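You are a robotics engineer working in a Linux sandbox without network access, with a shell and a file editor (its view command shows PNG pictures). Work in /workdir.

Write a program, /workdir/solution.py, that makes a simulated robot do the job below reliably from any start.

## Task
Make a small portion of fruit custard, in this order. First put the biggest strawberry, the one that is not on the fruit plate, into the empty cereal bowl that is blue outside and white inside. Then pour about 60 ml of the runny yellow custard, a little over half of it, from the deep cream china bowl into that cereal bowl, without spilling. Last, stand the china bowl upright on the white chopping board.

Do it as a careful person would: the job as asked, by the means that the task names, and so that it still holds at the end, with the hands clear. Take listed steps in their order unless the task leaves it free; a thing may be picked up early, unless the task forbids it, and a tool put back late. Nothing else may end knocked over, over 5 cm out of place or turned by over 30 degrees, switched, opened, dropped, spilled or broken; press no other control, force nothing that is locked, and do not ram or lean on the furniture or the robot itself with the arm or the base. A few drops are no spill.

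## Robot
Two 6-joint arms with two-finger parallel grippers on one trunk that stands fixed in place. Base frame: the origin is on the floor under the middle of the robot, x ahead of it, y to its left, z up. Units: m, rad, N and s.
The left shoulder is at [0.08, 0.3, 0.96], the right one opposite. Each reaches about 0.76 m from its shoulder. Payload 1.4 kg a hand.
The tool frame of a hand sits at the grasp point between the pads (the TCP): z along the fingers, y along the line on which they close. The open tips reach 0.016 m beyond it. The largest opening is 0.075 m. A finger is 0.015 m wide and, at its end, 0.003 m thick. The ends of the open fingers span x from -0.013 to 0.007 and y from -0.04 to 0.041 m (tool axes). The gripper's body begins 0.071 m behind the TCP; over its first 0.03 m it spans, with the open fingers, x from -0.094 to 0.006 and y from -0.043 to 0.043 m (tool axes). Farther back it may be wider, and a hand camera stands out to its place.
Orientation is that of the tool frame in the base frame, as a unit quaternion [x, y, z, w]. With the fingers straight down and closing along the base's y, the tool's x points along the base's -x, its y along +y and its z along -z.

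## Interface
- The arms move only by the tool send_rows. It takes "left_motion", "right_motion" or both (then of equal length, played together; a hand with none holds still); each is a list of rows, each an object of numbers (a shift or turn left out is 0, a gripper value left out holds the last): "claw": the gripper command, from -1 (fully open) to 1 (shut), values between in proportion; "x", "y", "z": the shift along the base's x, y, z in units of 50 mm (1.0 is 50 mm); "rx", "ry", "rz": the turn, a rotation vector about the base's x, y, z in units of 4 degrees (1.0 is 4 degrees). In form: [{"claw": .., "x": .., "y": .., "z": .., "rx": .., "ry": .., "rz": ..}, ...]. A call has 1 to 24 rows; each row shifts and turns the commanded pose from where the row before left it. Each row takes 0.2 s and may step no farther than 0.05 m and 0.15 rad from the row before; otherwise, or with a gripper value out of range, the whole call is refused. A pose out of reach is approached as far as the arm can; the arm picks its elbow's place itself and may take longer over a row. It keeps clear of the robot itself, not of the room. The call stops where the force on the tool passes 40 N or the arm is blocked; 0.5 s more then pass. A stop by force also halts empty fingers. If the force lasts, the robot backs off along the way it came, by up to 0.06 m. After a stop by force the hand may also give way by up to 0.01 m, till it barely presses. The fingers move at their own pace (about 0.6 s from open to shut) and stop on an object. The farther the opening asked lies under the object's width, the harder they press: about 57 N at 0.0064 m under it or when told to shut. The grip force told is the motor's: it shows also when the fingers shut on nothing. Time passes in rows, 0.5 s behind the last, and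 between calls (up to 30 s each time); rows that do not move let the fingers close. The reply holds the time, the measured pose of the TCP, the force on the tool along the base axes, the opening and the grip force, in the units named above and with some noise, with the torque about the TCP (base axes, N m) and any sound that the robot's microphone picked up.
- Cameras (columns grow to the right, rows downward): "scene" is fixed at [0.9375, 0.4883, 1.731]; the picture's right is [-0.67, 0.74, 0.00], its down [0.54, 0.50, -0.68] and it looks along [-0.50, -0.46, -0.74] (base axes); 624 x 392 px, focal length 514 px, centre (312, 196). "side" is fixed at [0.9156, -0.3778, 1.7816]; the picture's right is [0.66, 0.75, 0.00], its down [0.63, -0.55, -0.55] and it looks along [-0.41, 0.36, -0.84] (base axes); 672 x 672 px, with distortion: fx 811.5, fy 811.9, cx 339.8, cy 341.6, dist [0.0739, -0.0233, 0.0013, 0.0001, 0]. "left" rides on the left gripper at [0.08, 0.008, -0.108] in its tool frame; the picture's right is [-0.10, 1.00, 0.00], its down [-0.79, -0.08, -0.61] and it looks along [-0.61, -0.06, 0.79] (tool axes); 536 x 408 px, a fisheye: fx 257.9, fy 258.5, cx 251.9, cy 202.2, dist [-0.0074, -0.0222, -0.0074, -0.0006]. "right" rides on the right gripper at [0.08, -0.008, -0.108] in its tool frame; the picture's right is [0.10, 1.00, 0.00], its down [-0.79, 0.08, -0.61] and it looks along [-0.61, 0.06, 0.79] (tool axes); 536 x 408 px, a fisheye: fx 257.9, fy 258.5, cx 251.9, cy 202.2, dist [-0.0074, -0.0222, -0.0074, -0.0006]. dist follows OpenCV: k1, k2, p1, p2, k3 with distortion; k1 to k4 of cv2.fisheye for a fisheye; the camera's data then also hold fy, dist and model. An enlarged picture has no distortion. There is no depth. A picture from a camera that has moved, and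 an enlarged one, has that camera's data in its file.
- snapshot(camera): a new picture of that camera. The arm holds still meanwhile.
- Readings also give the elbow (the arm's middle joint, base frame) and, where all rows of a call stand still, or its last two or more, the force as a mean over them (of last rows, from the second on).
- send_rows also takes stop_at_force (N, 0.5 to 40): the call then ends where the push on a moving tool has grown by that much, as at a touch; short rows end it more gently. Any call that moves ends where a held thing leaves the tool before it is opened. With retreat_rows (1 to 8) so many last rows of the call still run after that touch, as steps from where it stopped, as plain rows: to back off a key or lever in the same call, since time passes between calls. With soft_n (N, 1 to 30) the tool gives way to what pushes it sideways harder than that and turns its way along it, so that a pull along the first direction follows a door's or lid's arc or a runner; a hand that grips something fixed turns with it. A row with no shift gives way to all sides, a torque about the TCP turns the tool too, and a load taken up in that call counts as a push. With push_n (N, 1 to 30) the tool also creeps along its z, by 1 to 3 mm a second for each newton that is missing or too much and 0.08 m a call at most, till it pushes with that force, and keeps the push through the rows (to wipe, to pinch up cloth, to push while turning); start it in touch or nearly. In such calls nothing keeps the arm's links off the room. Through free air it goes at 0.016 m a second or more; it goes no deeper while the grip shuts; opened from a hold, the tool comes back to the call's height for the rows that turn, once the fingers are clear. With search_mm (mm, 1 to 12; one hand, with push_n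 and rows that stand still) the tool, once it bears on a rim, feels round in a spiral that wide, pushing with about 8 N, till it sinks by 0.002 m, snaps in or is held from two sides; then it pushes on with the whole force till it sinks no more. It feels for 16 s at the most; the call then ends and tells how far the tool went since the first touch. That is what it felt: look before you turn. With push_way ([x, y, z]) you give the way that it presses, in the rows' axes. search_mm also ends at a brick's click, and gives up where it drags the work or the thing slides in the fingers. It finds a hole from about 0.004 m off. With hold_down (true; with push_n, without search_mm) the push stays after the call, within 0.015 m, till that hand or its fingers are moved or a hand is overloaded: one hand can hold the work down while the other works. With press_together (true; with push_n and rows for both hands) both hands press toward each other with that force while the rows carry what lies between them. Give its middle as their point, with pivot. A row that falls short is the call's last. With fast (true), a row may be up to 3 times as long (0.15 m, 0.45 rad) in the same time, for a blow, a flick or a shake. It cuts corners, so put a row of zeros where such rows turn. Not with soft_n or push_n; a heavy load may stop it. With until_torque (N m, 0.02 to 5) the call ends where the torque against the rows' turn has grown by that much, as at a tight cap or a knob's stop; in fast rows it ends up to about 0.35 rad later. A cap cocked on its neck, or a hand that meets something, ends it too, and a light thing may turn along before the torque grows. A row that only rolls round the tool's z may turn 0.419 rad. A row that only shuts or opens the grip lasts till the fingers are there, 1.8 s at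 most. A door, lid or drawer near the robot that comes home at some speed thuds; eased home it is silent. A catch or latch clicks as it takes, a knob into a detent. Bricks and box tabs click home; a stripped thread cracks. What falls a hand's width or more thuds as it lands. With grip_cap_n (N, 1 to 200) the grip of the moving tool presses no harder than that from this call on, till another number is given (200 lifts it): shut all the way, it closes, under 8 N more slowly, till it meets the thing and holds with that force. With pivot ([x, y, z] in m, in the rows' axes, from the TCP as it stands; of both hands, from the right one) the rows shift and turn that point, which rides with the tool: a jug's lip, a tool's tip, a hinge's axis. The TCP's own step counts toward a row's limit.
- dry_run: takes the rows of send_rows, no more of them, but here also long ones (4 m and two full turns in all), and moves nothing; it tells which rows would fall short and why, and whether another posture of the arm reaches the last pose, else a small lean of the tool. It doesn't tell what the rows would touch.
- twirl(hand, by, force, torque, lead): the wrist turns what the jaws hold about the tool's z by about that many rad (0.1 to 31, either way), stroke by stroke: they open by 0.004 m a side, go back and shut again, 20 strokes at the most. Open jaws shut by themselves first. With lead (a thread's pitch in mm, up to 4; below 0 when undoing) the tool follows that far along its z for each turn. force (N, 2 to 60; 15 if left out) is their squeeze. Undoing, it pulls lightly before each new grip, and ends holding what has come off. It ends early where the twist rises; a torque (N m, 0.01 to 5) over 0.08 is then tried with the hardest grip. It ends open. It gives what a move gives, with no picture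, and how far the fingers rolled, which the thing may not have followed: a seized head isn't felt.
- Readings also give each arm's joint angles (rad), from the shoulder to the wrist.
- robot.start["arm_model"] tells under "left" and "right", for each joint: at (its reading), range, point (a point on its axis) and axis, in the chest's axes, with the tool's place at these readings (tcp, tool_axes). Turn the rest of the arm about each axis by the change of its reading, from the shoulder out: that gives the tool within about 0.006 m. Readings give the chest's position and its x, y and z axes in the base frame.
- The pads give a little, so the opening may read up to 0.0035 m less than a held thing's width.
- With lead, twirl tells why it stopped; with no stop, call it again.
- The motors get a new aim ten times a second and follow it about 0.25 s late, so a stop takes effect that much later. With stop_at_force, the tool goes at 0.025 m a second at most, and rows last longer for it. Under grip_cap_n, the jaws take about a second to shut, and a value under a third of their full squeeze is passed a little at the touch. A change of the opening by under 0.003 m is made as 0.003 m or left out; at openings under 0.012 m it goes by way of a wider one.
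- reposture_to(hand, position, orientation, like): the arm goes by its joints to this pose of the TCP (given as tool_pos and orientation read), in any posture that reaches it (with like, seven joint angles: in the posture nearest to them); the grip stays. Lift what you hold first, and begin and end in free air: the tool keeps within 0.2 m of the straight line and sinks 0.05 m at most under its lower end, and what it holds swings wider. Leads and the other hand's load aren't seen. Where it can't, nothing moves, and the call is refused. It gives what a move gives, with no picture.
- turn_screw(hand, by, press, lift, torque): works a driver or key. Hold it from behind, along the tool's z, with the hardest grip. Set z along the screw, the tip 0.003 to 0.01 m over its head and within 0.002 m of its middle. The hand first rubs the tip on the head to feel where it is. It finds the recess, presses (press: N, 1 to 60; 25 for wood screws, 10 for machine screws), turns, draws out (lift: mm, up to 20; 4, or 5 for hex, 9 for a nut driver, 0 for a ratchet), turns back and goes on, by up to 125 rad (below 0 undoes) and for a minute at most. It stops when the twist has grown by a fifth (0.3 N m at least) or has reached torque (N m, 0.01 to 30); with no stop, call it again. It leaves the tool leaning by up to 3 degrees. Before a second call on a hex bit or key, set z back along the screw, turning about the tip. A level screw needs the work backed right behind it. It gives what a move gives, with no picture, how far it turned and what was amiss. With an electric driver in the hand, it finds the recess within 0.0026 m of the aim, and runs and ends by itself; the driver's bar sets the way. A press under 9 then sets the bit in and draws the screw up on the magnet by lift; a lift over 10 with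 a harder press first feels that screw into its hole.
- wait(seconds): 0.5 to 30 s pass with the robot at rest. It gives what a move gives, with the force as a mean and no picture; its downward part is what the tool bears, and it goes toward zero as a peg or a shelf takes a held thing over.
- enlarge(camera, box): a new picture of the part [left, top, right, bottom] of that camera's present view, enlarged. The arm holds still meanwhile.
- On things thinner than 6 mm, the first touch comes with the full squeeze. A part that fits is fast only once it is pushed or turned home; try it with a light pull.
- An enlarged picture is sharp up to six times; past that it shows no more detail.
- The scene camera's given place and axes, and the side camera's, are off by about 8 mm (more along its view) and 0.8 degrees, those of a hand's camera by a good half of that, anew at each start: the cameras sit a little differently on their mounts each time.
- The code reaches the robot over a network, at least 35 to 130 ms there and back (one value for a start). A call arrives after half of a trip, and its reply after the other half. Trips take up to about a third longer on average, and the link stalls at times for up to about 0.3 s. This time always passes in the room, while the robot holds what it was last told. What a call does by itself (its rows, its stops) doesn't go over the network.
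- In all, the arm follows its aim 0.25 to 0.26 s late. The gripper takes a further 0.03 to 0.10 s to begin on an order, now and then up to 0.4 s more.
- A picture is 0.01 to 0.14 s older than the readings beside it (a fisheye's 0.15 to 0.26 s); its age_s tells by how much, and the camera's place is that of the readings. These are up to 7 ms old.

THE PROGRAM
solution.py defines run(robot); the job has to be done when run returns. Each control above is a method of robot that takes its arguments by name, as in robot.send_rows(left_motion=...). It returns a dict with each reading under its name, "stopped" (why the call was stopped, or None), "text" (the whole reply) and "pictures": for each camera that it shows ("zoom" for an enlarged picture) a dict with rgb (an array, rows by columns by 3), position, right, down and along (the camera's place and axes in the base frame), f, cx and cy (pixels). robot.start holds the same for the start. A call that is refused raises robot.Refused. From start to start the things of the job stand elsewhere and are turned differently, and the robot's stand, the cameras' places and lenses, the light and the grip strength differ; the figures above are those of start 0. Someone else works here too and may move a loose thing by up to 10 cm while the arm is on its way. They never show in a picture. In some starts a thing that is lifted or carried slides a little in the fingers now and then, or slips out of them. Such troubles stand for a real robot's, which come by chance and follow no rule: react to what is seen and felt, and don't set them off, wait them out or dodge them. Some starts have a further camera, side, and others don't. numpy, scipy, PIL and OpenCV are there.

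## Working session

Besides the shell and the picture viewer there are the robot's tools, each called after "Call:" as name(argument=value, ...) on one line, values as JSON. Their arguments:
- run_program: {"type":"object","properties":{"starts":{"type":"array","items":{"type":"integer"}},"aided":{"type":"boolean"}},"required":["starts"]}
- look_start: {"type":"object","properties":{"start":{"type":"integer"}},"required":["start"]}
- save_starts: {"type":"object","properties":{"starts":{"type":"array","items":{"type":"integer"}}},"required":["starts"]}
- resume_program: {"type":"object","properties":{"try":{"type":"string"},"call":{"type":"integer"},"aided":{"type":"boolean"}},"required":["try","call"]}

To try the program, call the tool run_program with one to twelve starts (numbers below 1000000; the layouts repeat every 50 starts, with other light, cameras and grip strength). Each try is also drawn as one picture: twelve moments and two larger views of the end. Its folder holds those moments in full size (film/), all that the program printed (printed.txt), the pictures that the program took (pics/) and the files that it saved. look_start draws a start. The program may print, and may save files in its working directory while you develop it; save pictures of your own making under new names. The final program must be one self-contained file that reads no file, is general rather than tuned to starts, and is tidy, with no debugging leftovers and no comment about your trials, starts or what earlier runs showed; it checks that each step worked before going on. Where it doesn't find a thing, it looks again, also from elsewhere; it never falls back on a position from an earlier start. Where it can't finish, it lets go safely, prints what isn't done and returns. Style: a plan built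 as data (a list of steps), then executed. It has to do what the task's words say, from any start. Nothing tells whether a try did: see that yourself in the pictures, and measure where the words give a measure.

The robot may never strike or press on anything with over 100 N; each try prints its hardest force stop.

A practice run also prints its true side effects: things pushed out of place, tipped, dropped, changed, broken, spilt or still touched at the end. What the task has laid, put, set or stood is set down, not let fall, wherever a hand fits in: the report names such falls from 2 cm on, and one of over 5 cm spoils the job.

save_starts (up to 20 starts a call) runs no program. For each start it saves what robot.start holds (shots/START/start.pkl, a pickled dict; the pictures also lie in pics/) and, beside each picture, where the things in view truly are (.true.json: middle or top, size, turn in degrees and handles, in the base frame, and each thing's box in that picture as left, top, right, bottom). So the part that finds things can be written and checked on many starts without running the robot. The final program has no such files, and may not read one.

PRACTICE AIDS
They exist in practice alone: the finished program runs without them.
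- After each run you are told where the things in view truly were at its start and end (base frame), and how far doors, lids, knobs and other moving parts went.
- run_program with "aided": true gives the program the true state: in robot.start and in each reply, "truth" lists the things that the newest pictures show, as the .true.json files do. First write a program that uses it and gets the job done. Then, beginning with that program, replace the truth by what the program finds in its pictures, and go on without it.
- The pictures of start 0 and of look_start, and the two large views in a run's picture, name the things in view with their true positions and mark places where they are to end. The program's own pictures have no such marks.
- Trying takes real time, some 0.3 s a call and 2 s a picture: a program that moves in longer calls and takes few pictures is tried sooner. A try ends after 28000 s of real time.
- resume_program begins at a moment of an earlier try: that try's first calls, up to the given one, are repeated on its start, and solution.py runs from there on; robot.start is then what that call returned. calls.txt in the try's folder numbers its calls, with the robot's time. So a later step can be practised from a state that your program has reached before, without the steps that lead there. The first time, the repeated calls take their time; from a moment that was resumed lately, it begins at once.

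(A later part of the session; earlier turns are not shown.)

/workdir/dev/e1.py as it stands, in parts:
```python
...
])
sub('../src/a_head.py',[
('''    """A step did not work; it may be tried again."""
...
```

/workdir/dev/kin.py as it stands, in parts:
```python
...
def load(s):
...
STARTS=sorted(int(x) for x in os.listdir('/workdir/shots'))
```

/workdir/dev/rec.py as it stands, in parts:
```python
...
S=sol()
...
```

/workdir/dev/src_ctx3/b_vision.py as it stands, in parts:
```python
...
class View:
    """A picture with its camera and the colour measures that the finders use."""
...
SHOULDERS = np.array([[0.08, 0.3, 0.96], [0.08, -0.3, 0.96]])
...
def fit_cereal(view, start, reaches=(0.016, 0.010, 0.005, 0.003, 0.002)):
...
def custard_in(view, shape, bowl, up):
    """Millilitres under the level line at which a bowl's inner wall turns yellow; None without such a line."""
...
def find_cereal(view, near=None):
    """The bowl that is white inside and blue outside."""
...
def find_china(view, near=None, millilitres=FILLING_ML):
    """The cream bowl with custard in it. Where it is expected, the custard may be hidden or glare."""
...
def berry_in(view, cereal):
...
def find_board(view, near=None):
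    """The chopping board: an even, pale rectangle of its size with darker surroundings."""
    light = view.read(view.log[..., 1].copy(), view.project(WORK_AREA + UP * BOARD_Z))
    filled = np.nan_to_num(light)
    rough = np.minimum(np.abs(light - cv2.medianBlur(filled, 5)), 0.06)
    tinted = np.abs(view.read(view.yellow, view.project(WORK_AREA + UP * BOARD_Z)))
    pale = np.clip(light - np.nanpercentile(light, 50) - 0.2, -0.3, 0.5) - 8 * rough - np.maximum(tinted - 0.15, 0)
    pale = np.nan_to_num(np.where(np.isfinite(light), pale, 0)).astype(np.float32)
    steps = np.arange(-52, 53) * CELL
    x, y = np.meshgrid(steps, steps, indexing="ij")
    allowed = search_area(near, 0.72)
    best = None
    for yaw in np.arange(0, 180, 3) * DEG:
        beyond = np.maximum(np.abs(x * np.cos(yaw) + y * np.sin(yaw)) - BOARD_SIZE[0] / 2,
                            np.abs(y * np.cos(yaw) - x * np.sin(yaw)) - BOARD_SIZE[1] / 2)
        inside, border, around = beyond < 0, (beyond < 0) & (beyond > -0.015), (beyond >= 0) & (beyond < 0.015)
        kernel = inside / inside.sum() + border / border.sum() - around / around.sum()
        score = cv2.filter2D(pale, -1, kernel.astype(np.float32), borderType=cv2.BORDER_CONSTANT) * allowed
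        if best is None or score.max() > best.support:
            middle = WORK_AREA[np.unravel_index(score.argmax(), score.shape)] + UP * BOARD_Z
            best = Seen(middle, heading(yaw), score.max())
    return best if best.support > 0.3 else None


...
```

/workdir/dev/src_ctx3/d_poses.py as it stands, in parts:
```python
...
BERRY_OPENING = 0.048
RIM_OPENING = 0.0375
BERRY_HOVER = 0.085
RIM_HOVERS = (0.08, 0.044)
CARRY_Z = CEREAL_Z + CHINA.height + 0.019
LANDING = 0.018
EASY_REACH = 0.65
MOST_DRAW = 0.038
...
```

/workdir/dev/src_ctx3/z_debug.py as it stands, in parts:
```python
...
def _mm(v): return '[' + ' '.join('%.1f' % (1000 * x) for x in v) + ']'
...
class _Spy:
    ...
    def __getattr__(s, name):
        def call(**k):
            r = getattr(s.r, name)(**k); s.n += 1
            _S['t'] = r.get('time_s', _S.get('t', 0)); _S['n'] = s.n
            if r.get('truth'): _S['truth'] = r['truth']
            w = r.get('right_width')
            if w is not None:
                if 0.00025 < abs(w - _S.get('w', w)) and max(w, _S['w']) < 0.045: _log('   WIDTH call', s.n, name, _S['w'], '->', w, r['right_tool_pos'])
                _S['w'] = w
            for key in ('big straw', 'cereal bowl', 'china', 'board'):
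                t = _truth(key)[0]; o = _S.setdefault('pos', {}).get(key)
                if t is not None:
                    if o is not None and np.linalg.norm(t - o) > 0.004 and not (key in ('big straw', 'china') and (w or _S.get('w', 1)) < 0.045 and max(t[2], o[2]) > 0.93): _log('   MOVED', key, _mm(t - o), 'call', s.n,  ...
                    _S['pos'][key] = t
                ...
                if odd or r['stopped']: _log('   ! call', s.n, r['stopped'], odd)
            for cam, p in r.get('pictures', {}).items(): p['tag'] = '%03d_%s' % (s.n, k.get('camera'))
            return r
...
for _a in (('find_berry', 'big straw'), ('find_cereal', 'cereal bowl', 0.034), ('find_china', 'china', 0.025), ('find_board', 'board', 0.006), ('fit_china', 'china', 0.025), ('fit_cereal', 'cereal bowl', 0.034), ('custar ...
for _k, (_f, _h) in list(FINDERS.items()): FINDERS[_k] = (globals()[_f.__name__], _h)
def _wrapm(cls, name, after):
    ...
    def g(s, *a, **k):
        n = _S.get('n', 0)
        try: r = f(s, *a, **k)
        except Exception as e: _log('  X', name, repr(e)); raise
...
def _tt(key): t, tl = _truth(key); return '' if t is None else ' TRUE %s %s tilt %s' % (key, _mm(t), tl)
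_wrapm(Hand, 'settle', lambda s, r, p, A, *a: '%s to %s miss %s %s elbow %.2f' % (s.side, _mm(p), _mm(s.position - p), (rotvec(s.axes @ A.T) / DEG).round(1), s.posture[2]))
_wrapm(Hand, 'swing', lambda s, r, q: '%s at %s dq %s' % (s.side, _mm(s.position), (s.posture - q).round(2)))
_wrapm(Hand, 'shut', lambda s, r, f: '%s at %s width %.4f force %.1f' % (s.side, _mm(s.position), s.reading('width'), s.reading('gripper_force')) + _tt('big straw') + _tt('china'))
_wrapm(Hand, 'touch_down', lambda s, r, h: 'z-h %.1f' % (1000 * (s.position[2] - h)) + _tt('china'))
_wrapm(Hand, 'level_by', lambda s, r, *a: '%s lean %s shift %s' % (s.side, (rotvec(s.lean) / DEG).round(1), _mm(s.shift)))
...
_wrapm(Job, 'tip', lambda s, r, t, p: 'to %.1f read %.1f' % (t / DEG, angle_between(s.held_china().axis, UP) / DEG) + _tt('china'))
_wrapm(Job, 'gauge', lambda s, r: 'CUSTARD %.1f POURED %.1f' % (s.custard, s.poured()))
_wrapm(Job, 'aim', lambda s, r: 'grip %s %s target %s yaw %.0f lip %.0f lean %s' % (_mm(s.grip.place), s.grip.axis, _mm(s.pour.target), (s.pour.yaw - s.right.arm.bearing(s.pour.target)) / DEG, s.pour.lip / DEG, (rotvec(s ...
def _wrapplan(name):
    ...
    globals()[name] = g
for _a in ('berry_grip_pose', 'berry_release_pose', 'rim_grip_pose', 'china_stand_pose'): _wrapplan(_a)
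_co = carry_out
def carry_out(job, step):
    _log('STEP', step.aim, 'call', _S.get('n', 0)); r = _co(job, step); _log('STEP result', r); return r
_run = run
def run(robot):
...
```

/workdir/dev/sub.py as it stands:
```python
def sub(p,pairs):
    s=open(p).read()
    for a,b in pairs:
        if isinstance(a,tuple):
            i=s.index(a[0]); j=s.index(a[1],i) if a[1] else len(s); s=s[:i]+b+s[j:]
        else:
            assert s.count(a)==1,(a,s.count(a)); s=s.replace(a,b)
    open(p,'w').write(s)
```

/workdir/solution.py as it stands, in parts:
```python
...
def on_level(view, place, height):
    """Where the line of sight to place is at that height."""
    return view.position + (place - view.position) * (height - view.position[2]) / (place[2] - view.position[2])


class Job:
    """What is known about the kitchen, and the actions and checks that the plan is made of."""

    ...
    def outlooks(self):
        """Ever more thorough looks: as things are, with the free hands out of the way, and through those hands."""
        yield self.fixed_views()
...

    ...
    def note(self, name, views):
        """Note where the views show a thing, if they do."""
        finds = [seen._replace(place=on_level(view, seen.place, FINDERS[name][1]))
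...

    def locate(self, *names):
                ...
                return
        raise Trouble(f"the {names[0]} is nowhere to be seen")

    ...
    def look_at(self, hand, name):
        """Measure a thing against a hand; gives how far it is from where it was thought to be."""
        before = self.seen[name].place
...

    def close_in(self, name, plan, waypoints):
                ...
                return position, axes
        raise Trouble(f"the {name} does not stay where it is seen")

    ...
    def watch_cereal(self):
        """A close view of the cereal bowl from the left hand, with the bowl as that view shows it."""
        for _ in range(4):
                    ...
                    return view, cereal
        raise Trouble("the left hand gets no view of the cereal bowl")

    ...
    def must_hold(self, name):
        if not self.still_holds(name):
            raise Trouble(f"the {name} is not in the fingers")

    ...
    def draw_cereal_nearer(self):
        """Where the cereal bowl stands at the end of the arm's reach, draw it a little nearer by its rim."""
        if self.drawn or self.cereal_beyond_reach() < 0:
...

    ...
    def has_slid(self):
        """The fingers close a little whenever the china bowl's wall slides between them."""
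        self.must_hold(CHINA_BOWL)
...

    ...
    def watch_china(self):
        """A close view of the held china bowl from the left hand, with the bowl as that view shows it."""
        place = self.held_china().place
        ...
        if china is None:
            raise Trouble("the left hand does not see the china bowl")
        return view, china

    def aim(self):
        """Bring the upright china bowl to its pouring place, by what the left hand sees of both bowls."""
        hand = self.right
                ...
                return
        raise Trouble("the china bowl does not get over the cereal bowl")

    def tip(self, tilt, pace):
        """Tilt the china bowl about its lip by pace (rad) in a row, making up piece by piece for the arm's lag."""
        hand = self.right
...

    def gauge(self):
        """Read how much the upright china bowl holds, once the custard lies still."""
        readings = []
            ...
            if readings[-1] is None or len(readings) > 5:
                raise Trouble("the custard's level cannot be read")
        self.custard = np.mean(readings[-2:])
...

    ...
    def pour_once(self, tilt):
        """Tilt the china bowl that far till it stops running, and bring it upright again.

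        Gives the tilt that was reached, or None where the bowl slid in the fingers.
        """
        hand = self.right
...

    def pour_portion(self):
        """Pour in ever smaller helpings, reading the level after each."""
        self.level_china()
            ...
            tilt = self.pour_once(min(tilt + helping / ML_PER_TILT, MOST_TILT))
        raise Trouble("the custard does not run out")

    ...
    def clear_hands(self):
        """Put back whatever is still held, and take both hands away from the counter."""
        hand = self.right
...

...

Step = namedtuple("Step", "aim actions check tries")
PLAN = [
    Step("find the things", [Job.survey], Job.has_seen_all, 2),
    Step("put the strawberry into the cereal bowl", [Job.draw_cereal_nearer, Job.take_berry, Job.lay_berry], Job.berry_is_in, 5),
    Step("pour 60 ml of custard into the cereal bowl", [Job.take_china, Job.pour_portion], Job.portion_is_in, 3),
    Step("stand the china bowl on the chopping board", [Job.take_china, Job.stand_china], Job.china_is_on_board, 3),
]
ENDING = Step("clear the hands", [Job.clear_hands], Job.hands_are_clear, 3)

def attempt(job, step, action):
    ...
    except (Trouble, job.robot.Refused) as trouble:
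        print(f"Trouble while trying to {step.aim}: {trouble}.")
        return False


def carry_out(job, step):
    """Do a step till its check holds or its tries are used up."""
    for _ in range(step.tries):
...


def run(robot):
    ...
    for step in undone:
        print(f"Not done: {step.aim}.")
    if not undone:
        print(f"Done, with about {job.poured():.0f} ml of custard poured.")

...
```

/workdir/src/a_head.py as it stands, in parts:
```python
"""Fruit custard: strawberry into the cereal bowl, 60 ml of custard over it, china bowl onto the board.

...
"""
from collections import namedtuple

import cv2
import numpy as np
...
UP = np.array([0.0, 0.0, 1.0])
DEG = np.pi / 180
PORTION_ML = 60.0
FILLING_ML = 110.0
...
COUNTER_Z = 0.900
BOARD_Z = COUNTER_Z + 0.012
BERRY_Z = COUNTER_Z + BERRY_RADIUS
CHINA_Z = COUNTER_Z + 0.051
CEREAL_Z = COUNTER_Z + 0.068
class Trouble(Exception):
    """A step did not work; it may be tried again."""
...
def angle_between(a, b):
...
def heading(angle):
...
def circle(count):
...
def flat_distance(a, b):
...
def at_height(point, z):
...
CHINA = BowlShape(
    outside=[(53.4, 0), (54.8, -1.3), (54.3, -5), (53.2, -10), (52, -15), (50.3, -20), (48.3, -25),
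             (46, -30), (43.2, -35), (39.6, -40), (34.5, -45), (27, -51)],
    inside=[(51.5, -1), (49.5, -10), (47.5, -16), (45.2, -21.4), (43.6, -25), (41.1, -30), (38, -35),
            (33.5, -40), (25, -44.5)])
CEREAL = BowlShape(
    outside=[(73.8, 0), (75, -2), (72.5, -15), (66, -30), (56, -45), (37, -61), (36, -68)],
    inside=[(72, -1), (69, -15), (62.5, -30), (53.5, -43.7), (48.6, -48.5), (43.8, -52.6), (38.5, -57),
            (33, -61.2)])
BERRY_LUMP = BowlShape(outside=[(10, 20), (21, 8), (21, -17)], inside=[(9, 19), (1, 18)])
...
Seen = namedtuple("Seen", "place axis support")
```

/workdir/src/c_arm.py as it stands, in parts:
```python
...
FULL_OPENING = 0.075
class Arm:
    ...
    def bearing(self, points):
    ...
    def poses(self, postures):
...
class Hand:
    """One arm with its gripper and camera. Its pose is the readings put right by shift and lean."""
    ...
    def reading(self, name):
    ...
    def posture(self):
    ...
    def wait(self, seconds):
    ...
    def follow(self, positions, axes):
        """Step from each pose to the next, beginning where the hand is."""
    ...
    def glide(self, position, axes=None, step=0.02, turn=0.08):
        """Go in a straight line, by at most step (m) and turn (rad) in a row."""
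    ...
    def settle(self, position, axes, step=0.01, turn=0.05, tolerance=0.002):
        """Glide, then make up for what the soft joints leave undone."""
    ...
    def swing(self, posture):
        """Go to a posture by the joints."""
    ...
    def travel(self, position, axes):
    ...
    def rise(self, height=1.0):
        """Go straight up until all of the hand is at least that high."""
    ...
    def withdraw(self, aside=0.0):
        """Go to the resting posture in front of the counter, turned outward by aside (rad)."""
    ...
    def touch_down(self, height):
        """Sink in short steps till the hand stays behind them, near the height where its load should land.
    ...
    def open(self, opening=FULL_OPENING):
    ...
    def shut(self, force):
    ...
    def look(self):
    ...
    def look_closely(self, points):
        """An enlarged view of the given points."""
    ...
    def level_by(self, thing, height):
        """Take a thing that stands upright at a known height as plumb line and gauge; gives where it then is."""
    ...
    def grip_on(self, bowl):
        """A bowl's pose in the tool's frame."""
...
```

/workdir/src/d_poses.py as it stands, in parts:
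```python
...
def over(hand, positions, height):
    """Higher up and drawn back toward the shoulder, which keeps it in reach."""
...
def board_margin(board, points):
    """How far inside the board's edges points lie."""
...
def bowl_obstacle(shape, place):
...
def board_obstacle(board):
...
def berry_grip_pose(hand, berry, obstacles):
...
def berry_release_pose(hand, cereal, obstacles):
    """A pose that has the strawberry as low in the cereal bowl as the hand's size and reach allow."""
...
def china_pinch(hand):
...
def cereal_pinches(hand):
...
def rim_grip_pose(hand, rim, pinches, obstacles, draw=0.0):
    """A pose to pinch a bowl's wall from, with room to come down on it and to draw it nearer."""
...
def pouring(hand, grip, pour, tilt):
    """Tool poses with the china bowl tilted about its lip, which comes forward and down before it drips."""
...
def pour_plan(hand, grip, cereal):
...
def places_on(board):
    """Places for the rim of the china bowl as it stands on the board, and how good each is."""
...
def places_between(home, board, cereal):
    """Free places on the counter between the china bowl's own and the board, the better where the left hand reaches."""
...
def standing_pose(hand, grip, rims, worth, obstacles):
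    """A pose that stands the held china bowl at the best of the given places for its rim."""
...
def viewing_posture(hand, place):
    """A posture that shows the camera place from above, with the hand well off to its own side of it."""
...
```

```bash
cd /workdir; cat > src/e_job.py <<'E'


# ---------------------------------------------------------------- the job

BERRY, CEREAL_BOWL, CHINA_BOWL, BOARD = "strawberry", "cereal bowl", "china bowl", "chopping board"
FINDERS = {BERRY: find_berry, CEREAL_BOWL: find_cereal, CHINA_BOWL: find_china, BOARD: find_board}
HEIGHTS = {BERRY: BERRY_Z, CEREAL_BOWL: CEREAL_Z, CHINA_BOWL: CHINA_Z, BOARD: BOARD_Z}
SHAPES = {BERRY: BERRY_LUMP, CEREAL_BOWL: CEREAL, CHINA_BOWL: CHINA}
HELD_WIDTHS = {BERRY: (0.024, 0.046), CEREAL_BOWL: (0.002, 0.016), CHINA_BOWL: (0.002, 0.014)}
BERRY_GRIP_N = 4.0
RIM_GRIP_N = 60.0
MOST_REGRIPS = 3

# At TYPICAL_TILT the china bowl keeps TYPICAL_ML; more tilt lets out ML_PER_TILT.
TYPICAL_TILT, TYPICAL_ML = 36 * DEG, 65.0
ML_PER_TILT = 3.5 / DEG
MOST_TILT = 56 * DEG


def on_level(view, place, height):
    """Where the line of sight to place is at that height."""
    return view.position + (place - view.position) * (height - view.position[2]) / (place[2] - view.position[2])


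class Job:
    """What is known about the kitchen, and the actions and checks that the plan is made of."""

    def __init__(self, robot):
        self.robot = robot
        readings = dict(robot.start)
        self.left, self.right = (Hand(robot, side, readings) for side in ("left", "right"))
        self.hand = self.right
        self.camera_shifts = {name: np.zeros(3) for name in robot.start["pictures"] if name not in ("left", "right")}
        self.seen = {}
        self.watched = None
        self.taken_from = None
        self.drawn = False
        self.grip = None
        self.first_width = self.last_width = None
        self.loose = False
        self.regrips = 0
        self.pour = None
        self.tilt = 0.0
        self.filling = None
        self.custard = FILLING_ML

    # Looking about

    def fixed_views(self):
        views = []
        for name, shift in self.camera_shifts.items():
            views.append(View(self.robot.snapshot(camera=name)["pictures"][name]))
            views[-1].position += shift
        return views

    def outlooks(self):
        """Ever more thorough looks: as things are, with the free hands out of the way, and through those hands."""
        yield self.fixed_views()
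        free = [hand for hand in (self.left, self.right) if not hand.holds]
        self.watched = None
        for hand in free:
            hand.withdraw(aside=0.7)
        yield self.fixed_views()
        for hand in free:
            for place in ([0.55, 0.0, COUNTER_Z], [0.55, 0.27 * hand.outward, COUNTER_Z]):
                hand.swing(viewing_posture(hand, np.array(place)))
                view = hand.look()
                hand.withdraw()
                yield [view]

    def find(self, name, view, near=None):
        return find_china(view, near, self.custard) if name == CHINA_BOWL else FINDERS[name](view, near)

    def standing(self, name, view, place):
        """Where a thing that the view shows at place is, given that it stands on the counter or on the board."""
        place = on_level(view, place, HEIGHTS[name])
        if name != BOARD and BOARD in self.seen and board_margin(self.seen[BOARD], place) > 0:
            return on_level(view, place, HEIGHTS[name] + BOARD_Z - COUNTER_Z)
        return place

    def note(self, name, views):
        """Note where the views show a thing, if they do."""
        finds = [seen._replace(place=self.standing(name, view, seen.place))
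                 for view in views if (seen := self.find(name, view))]
        if finds:
            best = max(finds, key=lambda seen: seen.support)
            agreeing = [seen.place for seen in finds if flat_distance(seen.place, best.place) < 0.05]
            self.seen[name] = best._replace(place=at_height(np.mean(agreeing, axis=0), best.place[2]))
        return bool(finds)

    def locate(self, *names):
        for views in self.outlooks():
            names = [name for name in names if not self.note(name, views)]
            if not names:
                return
        raise Trouble(f"the {names[0]} is nowhere to be seen")

    def align_cameras(self):
        """Shift the fixed cameras so that they show the cereal bowl where the right hand has measured it."""
        self.right.withdraw()
        known = self.seen[CEREAL_BOWL].place
        for shift, view in zip(self.camera_shifts.values(), self.fixed_views()):
            seen = find_cereal(view, known)
            if seen and flat_distance(shown := on_level(view, seen.place, known[2]), known) < 0.04:
                shift += known - shown

    def obstacles(self, *names):
        return [board_obstacle(self.seen[name]) if name == BOARD else bowl_obstacle(SHAPES[name], self.seen[name].place)
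                for name in names]

    def look_at(self, hand, name):
        """Measure a thing against a hand; gives how far it is from where it was thought to be."""
        before = self.seen[name].place
        seen = self.find(name, hand.look(), before)
        if seen is None:
            return None
        self.seen[name] = Seen(hand.level_by(seen, before[2]), UP, seen.support)
        return flat_distance(self.seen[name].place, before)

    def watch(self, place):
        if self.watched is None or flat_distance(place, self.watched) > 0.035:
            self.left.rise()
            self.left.shut(10)
            self.left.swing(viewing_posture(self.left, place))
            self.watched = place

    def watch_cereal(self):
        """A close view of the cereal bowl from the left hand, with the bowl as that view shows it."""
        for _ in range(4):
            self.watch(self.seen[CEREAL_BOWL].place)
            if self.look_at(self.left, CEREAL_BOWL) is None:
                self.locate(CEREAL_BOWL)
            elif flat_distance(self.seen[CEREAL_BOWL].place, self.watched) <= 0.035:
                place = self.seen[CEREAL_BOWL].place
                view = self.left.look_closely(place + circle(16) * 0.09)
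                cereal = fit_cereal(view, Seen(place, UP, 0), (0.005, 0.003, 0.002, 0.001))
                if cereal.support > 0.55:
                    return view, cereal
        raise Trouble("the left hand gets no view of the cereal bowl")

    def survey(self):
        self.locate(BOARD, BERRY, CEREAL_BOWL, CHINA_BOWL)

    def has_seen_all(self):
        return len(self.seen) == len(FINDERS)

    # Taking and letting go

    def close_in(self, name, plan, waypoints):
        """Bring the working hand to the pose that plan gives for a thing, looking again from each waypoint."""
        hand, stage = self.hand, 0
        position, axes = plan(self.seen[name].place)
        hand.rise()
        hand.travel(waypoints(position)[0], axes)
        for _ in range(8):
            hand.settle(waypoints(position)[stage], axes, tolerance=0.004)
            moved = self.look_at(hand, name)
            if moved is None or moved > (0.012 if stage else 0.02):
                if stage:
                    hand.glide(waypoints(position)[0])
                elif moved is None:
                    self.locate(name)
                stage = 0
                position, axes = plan(self.seen[name].place)
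                hand.travel(waypoints(position)[0], axes)
                continue
            position, axes = plan(self.seen[name].place)
            stage += 1
            if stage == len(waypoints(position)):
                hand.settle(waypoints(position)[-1], axes, tolerance=0.003)
                hand.settle(position, axes, step=0.008)
                return position, axes
        raise Trouble(f"the {name} does not stay where it is seen")

    def still_holds(self, name):
        low, high = HELD_WIDTHS[name]
        if self.hand.holds == name and not low < self.hand.reading("width") < high:
            self.hand.holds = None
        return self.hand.holds == name

    def must_hold(self, name):
        if not self.still_holds(name):
            raise Trouble(f"the {name} is not in the fingers")

    def take_hold(self, name, force):
        self.taken_from = self.seen[name].place
        self.hand.shut(force)
        self.hand.holds = name
        self.must_hold(name)

    def pinch_rim(self, name, pinches, obstacles, draw=0.0):
        hand = self.hand
        hand.open(RIM_OPENING)
        self.close_in(name, lambda place: rim_grip_pose(hand, place, pinches, obstacles, draw),
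                      lambda at: [over(hand, at, height) for height in RIM_HOVERS])
        self.take_hold(name, RIM_GRIP_N)

    def let_go(self):
        hand = self.hand
        position, axes = hand.position, hand.axes
        hand.open(min(hand.reading("width") + 0.03, FULL_OPENING))
        hand.settle(over(hand, position, 0.04), axes, step=0.006, tolerance=0.008)
        hand.glide(over(hand, position, 0.085))

    # The strawberry

    def cereal_beyond_reach(self):
        return flat_distance(self.seen[CEREAL_BOWL].place, SHOULDERS[1]) - EASY_REACH

    def draw_cereal_nearer(self):
        """Where the cereal bowl stands at the end of the arm's reach, draw it a little nearer by its rim."""
        if self.drawn or self.cereal_beyond_reach() < 0 or self.still_holds(BERRY):
            return
        hand = self.hand
        self.pinch_rim(CEREAL_BOWL, cereal_pinches(hand), self.obstacles(BERRY, CHINA_BOWL), MOST_DRAW)
        self.drawn = True
        way = heading(hand.arm.bearing(self.seen[CEREAL_BOWL].place))
        goal = hand.position - min(self.cereal_beyond_reach() + 0.02, MOST_DRAW) * way
        for _ in range(3):
            if (hand.position - goal) @ way > 0.003:
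                hand.glide(at_height(goal, hand.position[2]), step=0.004)
        self.let_go()

    def take_berry(self):
        if self.still_holds(BERRY):
            return
        hand = self.hand
        if self.taken_from is not None:
            hand.withdraw()
            self.locate(BERRY, CEREAL_BOWL, CHINA_BOWL)
        obstacles = self.obstacles(CEREAL_BOWL, CHINA_BOWL)
        hand.open()
        position, _ = self.close_in(BERRY, lambda place: berry_grip_pose(hand, place, obstacles),
                                    lambda at: [at + UP * BERRY_HOVER, at + UP * 0.04])
        self.take_hold(BERRY, BERRY_GRIP_N)
        hand.glide(position + UP * BERRY_HOVER, step=0.012)
        self.must_hold(BERRY)

    def lay_berry(self):
        hand = self.hand

        def plan(place):
            return berry_release_pose(hand, place, self.obstacles(CEREAL_BOWL, CHINA_BOWL))

        def waypoints(at):
            return [over(hand, at, CEREAL_Z + 0.065 - at[2])]

        position, axes = self.close_in(CEREAL_BOWL, plan, waypoints)
        self.must_hold(BERRY)
        hand.open(min(hand.reading("width") + 0.014, BERRY_OPENING + 0.004))
        hand.glide(position + UP * 0.012)
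        hand.glide(waypoints(position)[0], axes, step=0.012)

    def berry_is_in(self):
        if self.still_holds(BERRY):
            return False
        self.hand.withdraw()
        return berry_in(*self.watch_cereal())

    # Carrying the china bowl

    def held_china(self):
        return Seen(self.hand.position + self.hand.axes @ self.grip.place, self.hand.axes @ self.grip.axis, 1.0)

    def has_slid(self):
        """The fingers close a little whenever the china bowl's wall slides between them."""
        self.must_hold(CHINA_BOWL)
        return abs(self.hand.reading("width") - self.last_width) > 0.00025

    def take_china(self):
        """Take the china bowl by its wall; where it has worked loose in the fingers, put it down and take it anew."""
        if self.still_holds(CHINA_BOWL):
            if not self.loose:
                return
            self.regrips += 1
            self.put_china_back()
        hand = self.hand
        hand.withdraw()
        self.locate(CHINA_BOWL)
        self.pinch_rim(CHINA_BOWL, [china_pinch(hand)], self.obstacles(CEREAL_BOWL, BOARD))
        self.grip, self.tilt, self.loose = china_pinch(hand), 0.0, False
        self.first_width = self.last_width = hand.reading("width")
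        position, axes = hand.position, hand.axes
        hand.glide(over(hand, position, 0.04), axes, step=0.005)
        hand.settle(over(hand, position, CARRY_Z - self.taken_from[2]), axes, tolerance=0.005)
        self.must_hold(CHINA_BOWL)

    def set_china_down(self, rims, worth):
        """Carry the china bowl over the other things to the best of these places, and lower it till it stands."""
        hand = self.hand
        position, axes = standing_pose(hand, self.grip, rims, worth, self.obstacles(CEREAL_BOWL, BOARD))
        hand.settle(over(hand, position, CARRY_Z - rims[0, 2]), axes, step=0.014, turn=0.04, tolerance=0.008)
        self.must_hold(CHINA_BOWL)
        hand.glide(over(hand, position, 0.04), axes, step=0.008)
        hand.settle(position + UP * LANDING, axes, step=0.005, tolerance=0.004)
        hand.touch_down(position[2])
        self.seen[CHINA_BOWL] = Seen(at_height(self.held_china().place, rims[0, 2]), UP, 1.0)
        self.let_go()

    def put_china_back(self):
        self.level_china()
        self.set_china_down(self.taken_from[None], np.zeros(1))

    # The custard

    def watch_china(self):
        """A close view of the held china bowl from the left hand, with the bowl as that view shows it."""
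        place = self.held_china().place
        view = self.left.look_closely(place + circle(16) * 0.085)
        china = self.find(CHINA_BOWL, view, place)
        if china is None:
            raise Trouble("the left hand does not see the china bowl")
        return view, china

    def aim(self):
        """Bring the upright china bowl to its pouring place, by what the left hand sees of both bowls."""
        hand = self.hand
        self.watch_cereal()
        for _ in range(6):
            cereal = self.seen[CEREAL_BOWL].place
            self.pour = pour_plan(hand, self.grip, cereal)
            hand.settle(*pouring(hand, self.grip, self.pour, 0.0), step=0.012, turn=0.04, tolerance=0.003)
            self.must_hold(CHINA_BOWL)
            self.watch_cereal()
            held, china = self.held_china(), self.watch_china()[1]
            miss = china.place - held.place - (self.seen[CEREAL_BOWL].place - cereal)
            offset = at_height(held.place - china.place, 0)
            self.left.shift = self.left.shift + offset
            self.seen[CEREAL_BOWL] = Seen(self.seen[CEREAL_BOWL].place + offset, UP, 1.0)
            self.grip = hand.grip_on(china._replace(place=china.place + offset))
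            self.last_width = hand.reading("width")
            self.loose = self.regrips < MOST_REGRIPS and (
                self.first_width - self.last_width > 0.0008
                or angle_between(self.grip.axis, china_pinch(hand).axis) > 8 * DEG)
            if self.loose or np.linalg.norm(miss) < 0.006 and angle_between(china.axis, UP) < 3 * DEG:
                return
        raise Trouble("the china bowl does not get over the cereal bowl")

    def tip(self, tilt, pace):
        """Tilt the china bowl about its lip by pace (rad) in a row, making up piece by piece for the arm's lag."""
        hand = self.hand
        for end in np.linspace(self.tilt, tilt, int(abs(tilt - self.tilt) / (5 * pace)) + 2)[1:]:
            if end > self.tilt and self.has_slid():
                return
            tilts = np.linspace(self.tilt, end, int(abs(end - self.tilt) / pace) + 2)
            positions, axes = pouring(hand, self.grip, self.pour, tilts)
            self.tilt = end
            hand.follow(positions + np.outer(np.linspace(0, 0.7, len(tilts)), positions[0] - hand.position), axes)

    def level_china(self):
        if self.tilt:
            self.tip(0.0, 2.5 * DEG)

    def gauge(self):
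        """Read how much the upright china bowl holds, once the custard lies still."""
        readings = []
        while len(readings) < 2 or abs(readings[-1] - readings[-2]) > 2:
            self.hand.wait(1.5)
            view, china = self.watch_china()
            readings.append(custard_in(view, CHINA, china, UP))
            if readings[-1] is None or len(readings) > 5:
                raise Trouble("the custard's level cannot be read")
        self.custard = np.mean(readings[-2:])
        self.filling = self.filling or self.custard

    def poured(self):
        return self.filling - self.custard if self.filling else 0.0

    def pour_once(self, tilt):
        """Tilt the china bowl that far till it stops running, and bring it upright again.

        Gives the tilt that was reached, or None where the bowl slid in the fingers.
        """
        hand = self.hand
        self.tip(20 * DEG, 2 * DEG)
        self.tip(tilt, 0.8 * DEG)
        if not self.has_slid():
            hand.glide(*pouring(hand, self.grip, self.pour, tilt), step=0.003, turn=0.8 * DEG)
        for _ in range(3):
            if not self.has_slid():
                hand.wait(0.7)
        reached = angle_between(self.held_china().axis, UP)
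        self.tip(max(self.tilt - 12 * DEG, 0), 2.5 * DEG)
        hand.wait(1.5)
        self.level_china()
        return None if self.has_slid() else reached

    def pour_portion(self):
        """Pour in ever smaller helpings, reading the level after each."""
        self.level_china()
        tilt = None
        for _ in range(10):
            self.aim()
            if self.filling or not self.loose:
                self.gauge()
            missing = PORTION_ML - self.poured()
            if missing < 3.5:
                return
            if self.loose:
                self.take_china()
                tilt = None
                continue
            if tilt is None:
                tilt = TYPICAL_TILT + (TYPICAL_ML - self.custard) / ML_PER_TILT
            tilt = self.pour_once(min(tilt + 0.8 * missing / ML_PER_TILT, MOST_TILT))
        raise Trouble("the custard does not run out")

    def portion_is_in(self):
        if self.poured() < PORTION_ML - 6:
            return False
        view, cereal = self.watch_cereal()
        return custard_in(view, CEREAL, cereal, cereal.axis) is not None

    # The china bowl's last place

    def stand_china(self):
        """Stand the china bowl on the board; where that is out of reach, the left hand takes over on the counter."""
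        if self.hand is self.right and self.still_holds(CHINA_BOWL):
            self.level_china()
            self.left.withdraw(aside=0.5)
            self.locate(BOARD)
            try:
                return self.set_china_down(*places_on(self.seen[BOARD]))
            except OutOfReach:
                self.set_china_down(*places_between(self.taken_from, self.seen[BOARD], self.seen[CEREAL_BOWL].place))
        if not self.still_holds(CHINA_BOWL):
            self.hand.withdraw(aside=0.5)
            self.locate(BOARD, CHINA_BOWL)
            self.hand = self.left if flat_distance(self.seen[CHINA_BOWL].place, SHOULDERS[0]) < 0.67 else self.right
            self.take_china()
        self.locate(BOARD)
        self.set_china_down(*places_on(self.seen[BOARD]))

    def china_is_on_board(self):
        if self.still_holds(CHINA_BOWL):
            return False
        self.hand.withdraw(aside=0.5)
        for views in self.outlooks():
            margins = [board_margin(board, on_level(view, china.place, BOARD_Z + CHINA.height)) for view in views
                       if (china := self.find(CHINA_BOWL, view, self.seen[CHINA_BOWL].place))
                       and (board := find_board(view, self.seen[BOARD].place))]
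            if margins:
                return np.mean(margins) > LEAST_MARGIN
        return False

    # Ending

    def clear_hands(self):
        """Put back whatever is still held, and take both hands away from the counter."""
        hand = self.hand
        if self.still_holds(CHINA_BOWL):
            self.put_china_back()
        elif self.still_holds(BERRY):
            position, axes = berry_grip_pose(hand, self.taken_from, self.obstacles(CEREAL_BOWL, CHINA_BOWL))
            hand.rise()
            hand.travel(position + UP * BERRY_HOVER, axes)
            hand.settle(position, axes)
        if hand.holds:
            self.let_go()
        for hand in (self.right, self.left):
            hand.withdraw()

    def hands_are_clear(self):
        return all(not hand.holds and np.abs(hand.posture - hand.rest).max() < 0.25 for hand in (self.left, self.right))


# ---------------------------------------------------------------- the plan

Step = namedtuple("Step", "aim actions check tries")
PLAN = [
    Step("find the things", [Job.survey], Job.has_seen_all, tries=2),
    Step("put the strawberry into the cereal bowl",
         [Job.draw_cereal_nearer, Job.take_berry, Job.lay_berry, Job.align_cameras], Job.berry_is_in, tries=5),
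    Step("pour 60 ml of custard into the cereal bowl", [Job.take_china, Job.pour_portion], Job.portion_is_in, tries=4),
    Step("stand the china bowl on the chopping board", [Job.stand_china], Job.china_is_on_board, tries=4),
]
ENDING = Step("clear the hands", [Job.clear_hands], Job.hands_are_clear, tries=3)


@contextmanager
def reporting_trouble(job, step):
    try:
        yield
    except (Trouble, job.robot.Refused) as trouble:
        print(f"Trouble while trying to {step.aim}: {trouble}.")


def carry_out(job, step):
    """Do a step till its check holds or its tries are used up."""
    for _ in range(step.tries):
        with reporting_trouble(job, step):
            for action in step.actions:
                action(job)
        with reporting_trouble(job, step):
            if step.check(job):
                return True
    return False


def run(robot):
    job = Job(robot)
    undone = list(PLAN)
    while undone and carry_out(job, undone[0]):
        undone.pop(0)
    if not carry_out(job, ENDING):
        undone.append(ENDING)
    for step in undone:
        print(f"Not done: {step.aim}.")
    if not undone:
        print(f"Done, with about {job.poured():.0f} ml of custard poured.")
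E
cd dev; cat > e2.py <<'E'
from sub import sub
sub('../src/a_head.py',[("from collections import namedtuple\n","from collections import namedtuple\nfrom contextlib import contextmanager\n")])
sub('../src/z_debug.py',[
("for _k, (_f, _h) in list(FINDERS.items()): FINDERS[_k] = (globals()[_f.__name__], _h)","for _k, _f in list(FINDERS.items()): FINDERS[_k] = globals()[_f.__name__]"),
("'china_stand_pose'","'standing_pose'"),
("""            w = r.get('right_width')
""","""            _S['side'] = sd = 'left' if _S.get('job') and _S['job'].hand.side == 'left' else 'right'
            w = r.get(sd + '_width')
            if sd + '_tool_pos' in r: _S.setdefault('trail', []).append(np.array(r[sd + '_tool_pos']))
"""),
("w, r['right_tool_pos'])","w, r[sd + '_tool_pos'])"),
("r.get('right_tool_pos'))","r.get(sd + '_tool_pos'))"),
("_co = carry_out\ndef carry_out(job, step):\n","_co = carry_out\ndef carry_out(job, step):\n    _S['job'] = job\n"),
("        n = _S.get('n', 0)\n        try: r = f(s, *a, **k)","        n = _S.get('n', 0); _S['n0'] = len(_S.setdefault('trail', []))\n        try: r = f(s, *a, **k)"),
("s.posture[2]))\n","s.posture[2]) + (' trail ' + ' '.join(_mm(q + s.shift - p) for q in _S['trail'][_S['n0']:-1]) if len(_S['trail']) - _S['n0'] > 2 else ''))\n"),
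("'z-h %.1f' % (1000 * (s.position[2] - h))","'z-h ' + ' '.join('%.0f' % (1000 * (q[2] + s.shift[2] - h)) for q in _S['trail'][_S['n0'] - 1:])"),
("'grip %s %s target","('LOOSE ' if s.loose else '') + 'grip %s %s target"),
("_wrapm(Job, 'gauge'","_wrapm(Job, 'align_cameras', lambda s, r: ' '.join(k + _mm(v) for k, v in s.camera_shifts.items()))\n_wrapm(Job, 'gauge'"),
])
E
python e2.py; cat > t12.py <<'E'
from rec import *
from kin import load,STARTS
from multiprocessing import Pool
class R:
    def __init__(s,d): s.start=d
def one(s):
    d,T=load(s); h=S.Hand(R(d),'right',dict(d)); l=S.Hand(R(d),'left',dict(d)); P=lambda n,z: S.at_height(T[n]['centre'],z)
    berry,cer,chi=P('big strawberry',S.BERRY_Z),P('cereal bowl',S.CEREAL_Z),P('deep china bowl',S.CHINA_Z)
    board=S.Seen(P('chopping board',S.BOARD_Z),S.heading(T['chopping board']['yaw']*S.DEG),1); sh=S.SHOULDERS; B=S.bowl_obstacle
    o='%2d cereal R%.3f board R%.2f |'%(s,S.flat_distance(cer,sh[1]),S.flat_distance(board.place,sh[1]))
    g=S.china_pinch(h); R_=S.flat_distance(cer,sh[1]); dr=''
    if R_>S.EASY_REACH:
        try:
            p,A=S.rim_grip_pose(h,cer,S.cereal_pinches(h),[B(S.BERRY_LUMP,berry),B(S.CHINA,chi)],S.MOST_DRAW); dr='DRAW '
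            cer=cer-min(R_-S.EASY_REACH+0.02,S.MOST_DRAW)*S.heading(h.arm.bearing(cer))
        except S.Trouble: dr='NODRAW '
    o+=dr; bowls=[B(S.CEREAL,cer),B(S.CHINA,chi)]; cb=[bowls[0],S.board_obstacle(board)]
    def tr(f):
        try: return f()
        except S.Trouble: return 'NONE'
    def rel():
        p,A=S.berry_release_pose(h,cer,bowls); return 'fall %2.0f'%(1000*((p+A[:,2]*S.BERRY_AHEAD)[2]-cer[2]-S.CEREAL.floor-S.BERRY_RADIUS))
    def pour():
        p=S.pour_plan(h,g,cer); return 'lipoff %2.0f'%(1000*S.flat_distance(p.target,cer))
    def stand(h=h):
        g=S.china_pinch(h); p,A=S.standing_pose(h,g,*S.places_on(board),cb); return 'margin %2.0f'%(1000*S.board_margin(board,p+A@g.place))
    def relay():
        p,A=S.standing_pose(h,g,*S.places_between(chi,board,cer),cb); c=p+A@g.place
        return 'relay %s '%(c[:2]*1000).round()+tr(lambda:S.rim_grip_pose(l,c,[S.china_pinch(l)],cb) and 'ok')
    return o+' '.join([tr(lambda:S.berry_grip_pose(h,berry,bowls) and ''),tr(rel),tr(lambda:S.rim_grip_pose(h,chi,[g],cb) and ''),tr(pour),tr(stand),tr(relay),tr(lambda:stand(l)),tr(lambda:S.standing_pose(h,g,chi[None],np.zeros(1),cb) and ''),str(np.abs(h.arm.poses(h.rest[None])[0][0]-h.position-[-.03,0,.145]).max().round(3))])
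if __name__=='__main__':
    for o in Pool(2).map(one,[int(a) for a in sys.argv[1:]] or STARTS): print(o)
E
./build.sh dev; cat rec.py | head -20; time python t12.py
```

```text
1482 solution.py
import sys,pickle,glob,numpy as np,cv2,importlib.util,types
sys.path.insert(0,'/workdir/dev')
from show import tile,last
np.set_printoptions(suppress=True,linewidth=200,precision=3)
def sol():
    src=''.join(open(f).read() for f in sorted(glob.glob('/workdir/src/[a-y]_*.py')))
    m=types.ModuleType('S'); exec(compile(src,'S','exec'),m.__dict__); return m
S=sol()
def recs(run):
    R,ims=pickle.load(open(last(run)+'/rec.pkl','rb'))
    for r in R:
        r['rgb']=lambda r=r: cv2.imdecode(ims[r['pic']['tag']],1)
        r['view']=lambda r=r: S.View(dict(r['pic'],rgb=r['rgb']()))
    return R
def draw(im,view,pts,col=(255,0,0)):
    for p in view.project(pts.reshape(-1,3)):
        if np.all(np.abs(p)<5000): cv2.circle(im,(int(p[0]*16),int(p[1]*16)),10,col,-1,cv2.LINE_AA,4)
    return im
def drawbowl(im,view,shape,b,col=(255,0,0),skin=False):
    A=S.turn_onto(S.UP,b.axis)
 0 cereal R0.609 board R0.77 | fall 15  lipoff 12 margin 53 relay [563.  56.] ok margin 87  0.0
 1 cereal R0.564 board R0.61 | fall 10  lipoff 12 margin 87 relay [476. -74.] ok margin 87  0.0
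 2 cereal R0.683 board R0.76 |DRAW  fall 15  lipoff 12 margin 70 relay [ 557. -125.] ok margin 87  0.0
 3 cereal R0.593 board R0.73 | fall 15  lipoff 12 margin 79 relay [ 476. -170.] ok margin 87  0.0
 4 cereal R0.535 board R0.67 | fall  5  lipoff 12 margin 87 relay [492. -19.] ok margin 87  0.0
 5 cereal R0.552 board R0.69 | fall 10  lipoff 12 margin 87 relay [ 521. -250.] ok margin 87  0.0
 6 cereal R0.637 board R0.80 | fall  5  lipoff 12 margin 44 relay [553.  93.] ok margin 87  0.0
 7 cereal R0.577 board R0.66 | fall 10  lipoff 12 margin 87 relay [ 483. -171.] ok margin 87  0.0
 8 cereal R0.579 board R0.67 | fall 10  lipoff 12 margin 87 relay [509. -10.] ok margin 87  0.0
 9 cereal R0.650 board R0.78 |DRAW  fall  5  lipoff 12 margin 61 relay [607.  46.] ok margin 87  0.0
10 cereal R0.583 board R0.63 | fall 10  lipoff 12 margin 87 relay [ 531. -236.] ok margin 87  0.0
11 cereal R0.718 board R0.77 |DRAW  fall 29  lipoff 14 margin 61 relay [ 583. -129.] ok margin 87  0.0
12 cereal R0.551 board R0.69 | fall 10  lipoff 12 margin 87 relay [501.  14.] ok margin 87  0.0
13 cereal R0.631 board R0.73 | fall  5  lipoff 12 margin 79 relay [562.  18.] ok margin 87  0.0
14 cereal R0.566 board R0.66 | fall 10  lipoff 12 margin 87 relay [ 527. -234.] ok margin 87  0.0
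15 cereal R0.678 board R0.77 |DRAW  fall  5  lipoff 12 margin 61 relay [ 579. -144.] ok margin 87  0.0
16 cereal R0.595 board R0.71 | fall 15  lipoff 12 margin 87 relay [ 455. -180.] ok margin 87  0.0
17 cereal R0.578 board R0.60 | fall 10  lipoff 12 margin 87 relay [ 506. -166.] ok margin 87  0.0
18 cereal R0.604 board R0.77 | fall 15  lipoff 12 margin 78 relay [ 552. -156.] ok margin 87  0.0
19 cereal R0.629 board R0.71 | fall  5  lipoff 12 margin 87 relay [529.  -9.] ok margin 87  0.0
20 cereal R0.600 board R0.75 | fall 15  lipoff 12 margin 70 relay [ 556. -217.] ok margin 87  0.0
21 cereal R0.572 board R0.68 | fall 10  lipoff 12 margin 87 relay [ 491. -164.] ok margin 87  0.0
22 cereal R0.552 board R0.61 | fall 10  lipoff 12 margin 87 relay [ 497. -234.] ok margin 87  0.0
23 cereal R0.627 board R0.75 | fall  5  lipoff 12 margin 78 relay [ 512. -140.] ok margin 87  0.0
24 cereal R0.551 board R0.72 | fall 10  lipoff 12 margin 87 relay [ 499. -205.] ok margin 87  0.0
25 cereal R0.690 board R0.78 |DRAW  fall 15  lipoff 12 margin 70 relay [ 436. -203.] ok margin 87  0.0
26 cereal R0.684 board R0.80 |DRAW  fall 15  lipoff 12 margin 53 relay [ 553. -141.] ok margin 87  0.0
27 cereal R0.552 board R0.65 | fall 10  lipoff 12 margin 87 relay [ 483. -184.] ok margin 87  0.0
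28 cereal R0.592 board R0.71 | fall 10  lipoff 12 margin 87 relay [ 446. -195.] ok margin 87  0.0
29 cereal R0.508 board R0.65 | fall 10  lipoff 12 margin 87 relay [ 419. -219.] ok margin 87  0.0
30 cereal R0.543 board R0.63 | fall  5  lipoff 12 margin 87 relay [ 516. -252.] ok margin 87  0.0
31 cereal R0.515 board R0.64 | fall 10  lipoff 12 margin 87 relay [ 438. -202.] ok margin 87  0.0
33 cereal R0.571 board R0.68 | fall 10  lipoff 12 margin 87 relay [ 511. -192.] ok margin 87  0.0
34 cereal R0.490 board R0.71 | fall 10  lipoff 12 margin 87 relay [510.  14.] ok margin 87  0.0
35 cereal R0.590 board R0.68 | fall 10  lipoff 12 margin 87 relay [ 450. -193.] ok margin 87  0.0
36 cereal R0.552 board R0.66 | fall 10  lipoff 12 margin 87 relay [ 472. -183.] ok margin 87  0.0
37 cereal R0.575 board R0.78 | fall 10  lipoff 12 margin 61 relay [ 454. -172.] ok margin 87  0.0
38 cereal R0.554 board R0.75 | fall 10  lipoff 12 margin 78 relay [503.   9.] ok margin 87  0.0
39 cereal R0.697 board R0.73 |DRAW  fall 15  lipoff 12 margin 87 relay [ 508. -146.] ok margin 87  0.0
real	0m56.724s
user	1m44.276s
sys	0m3.121s
```

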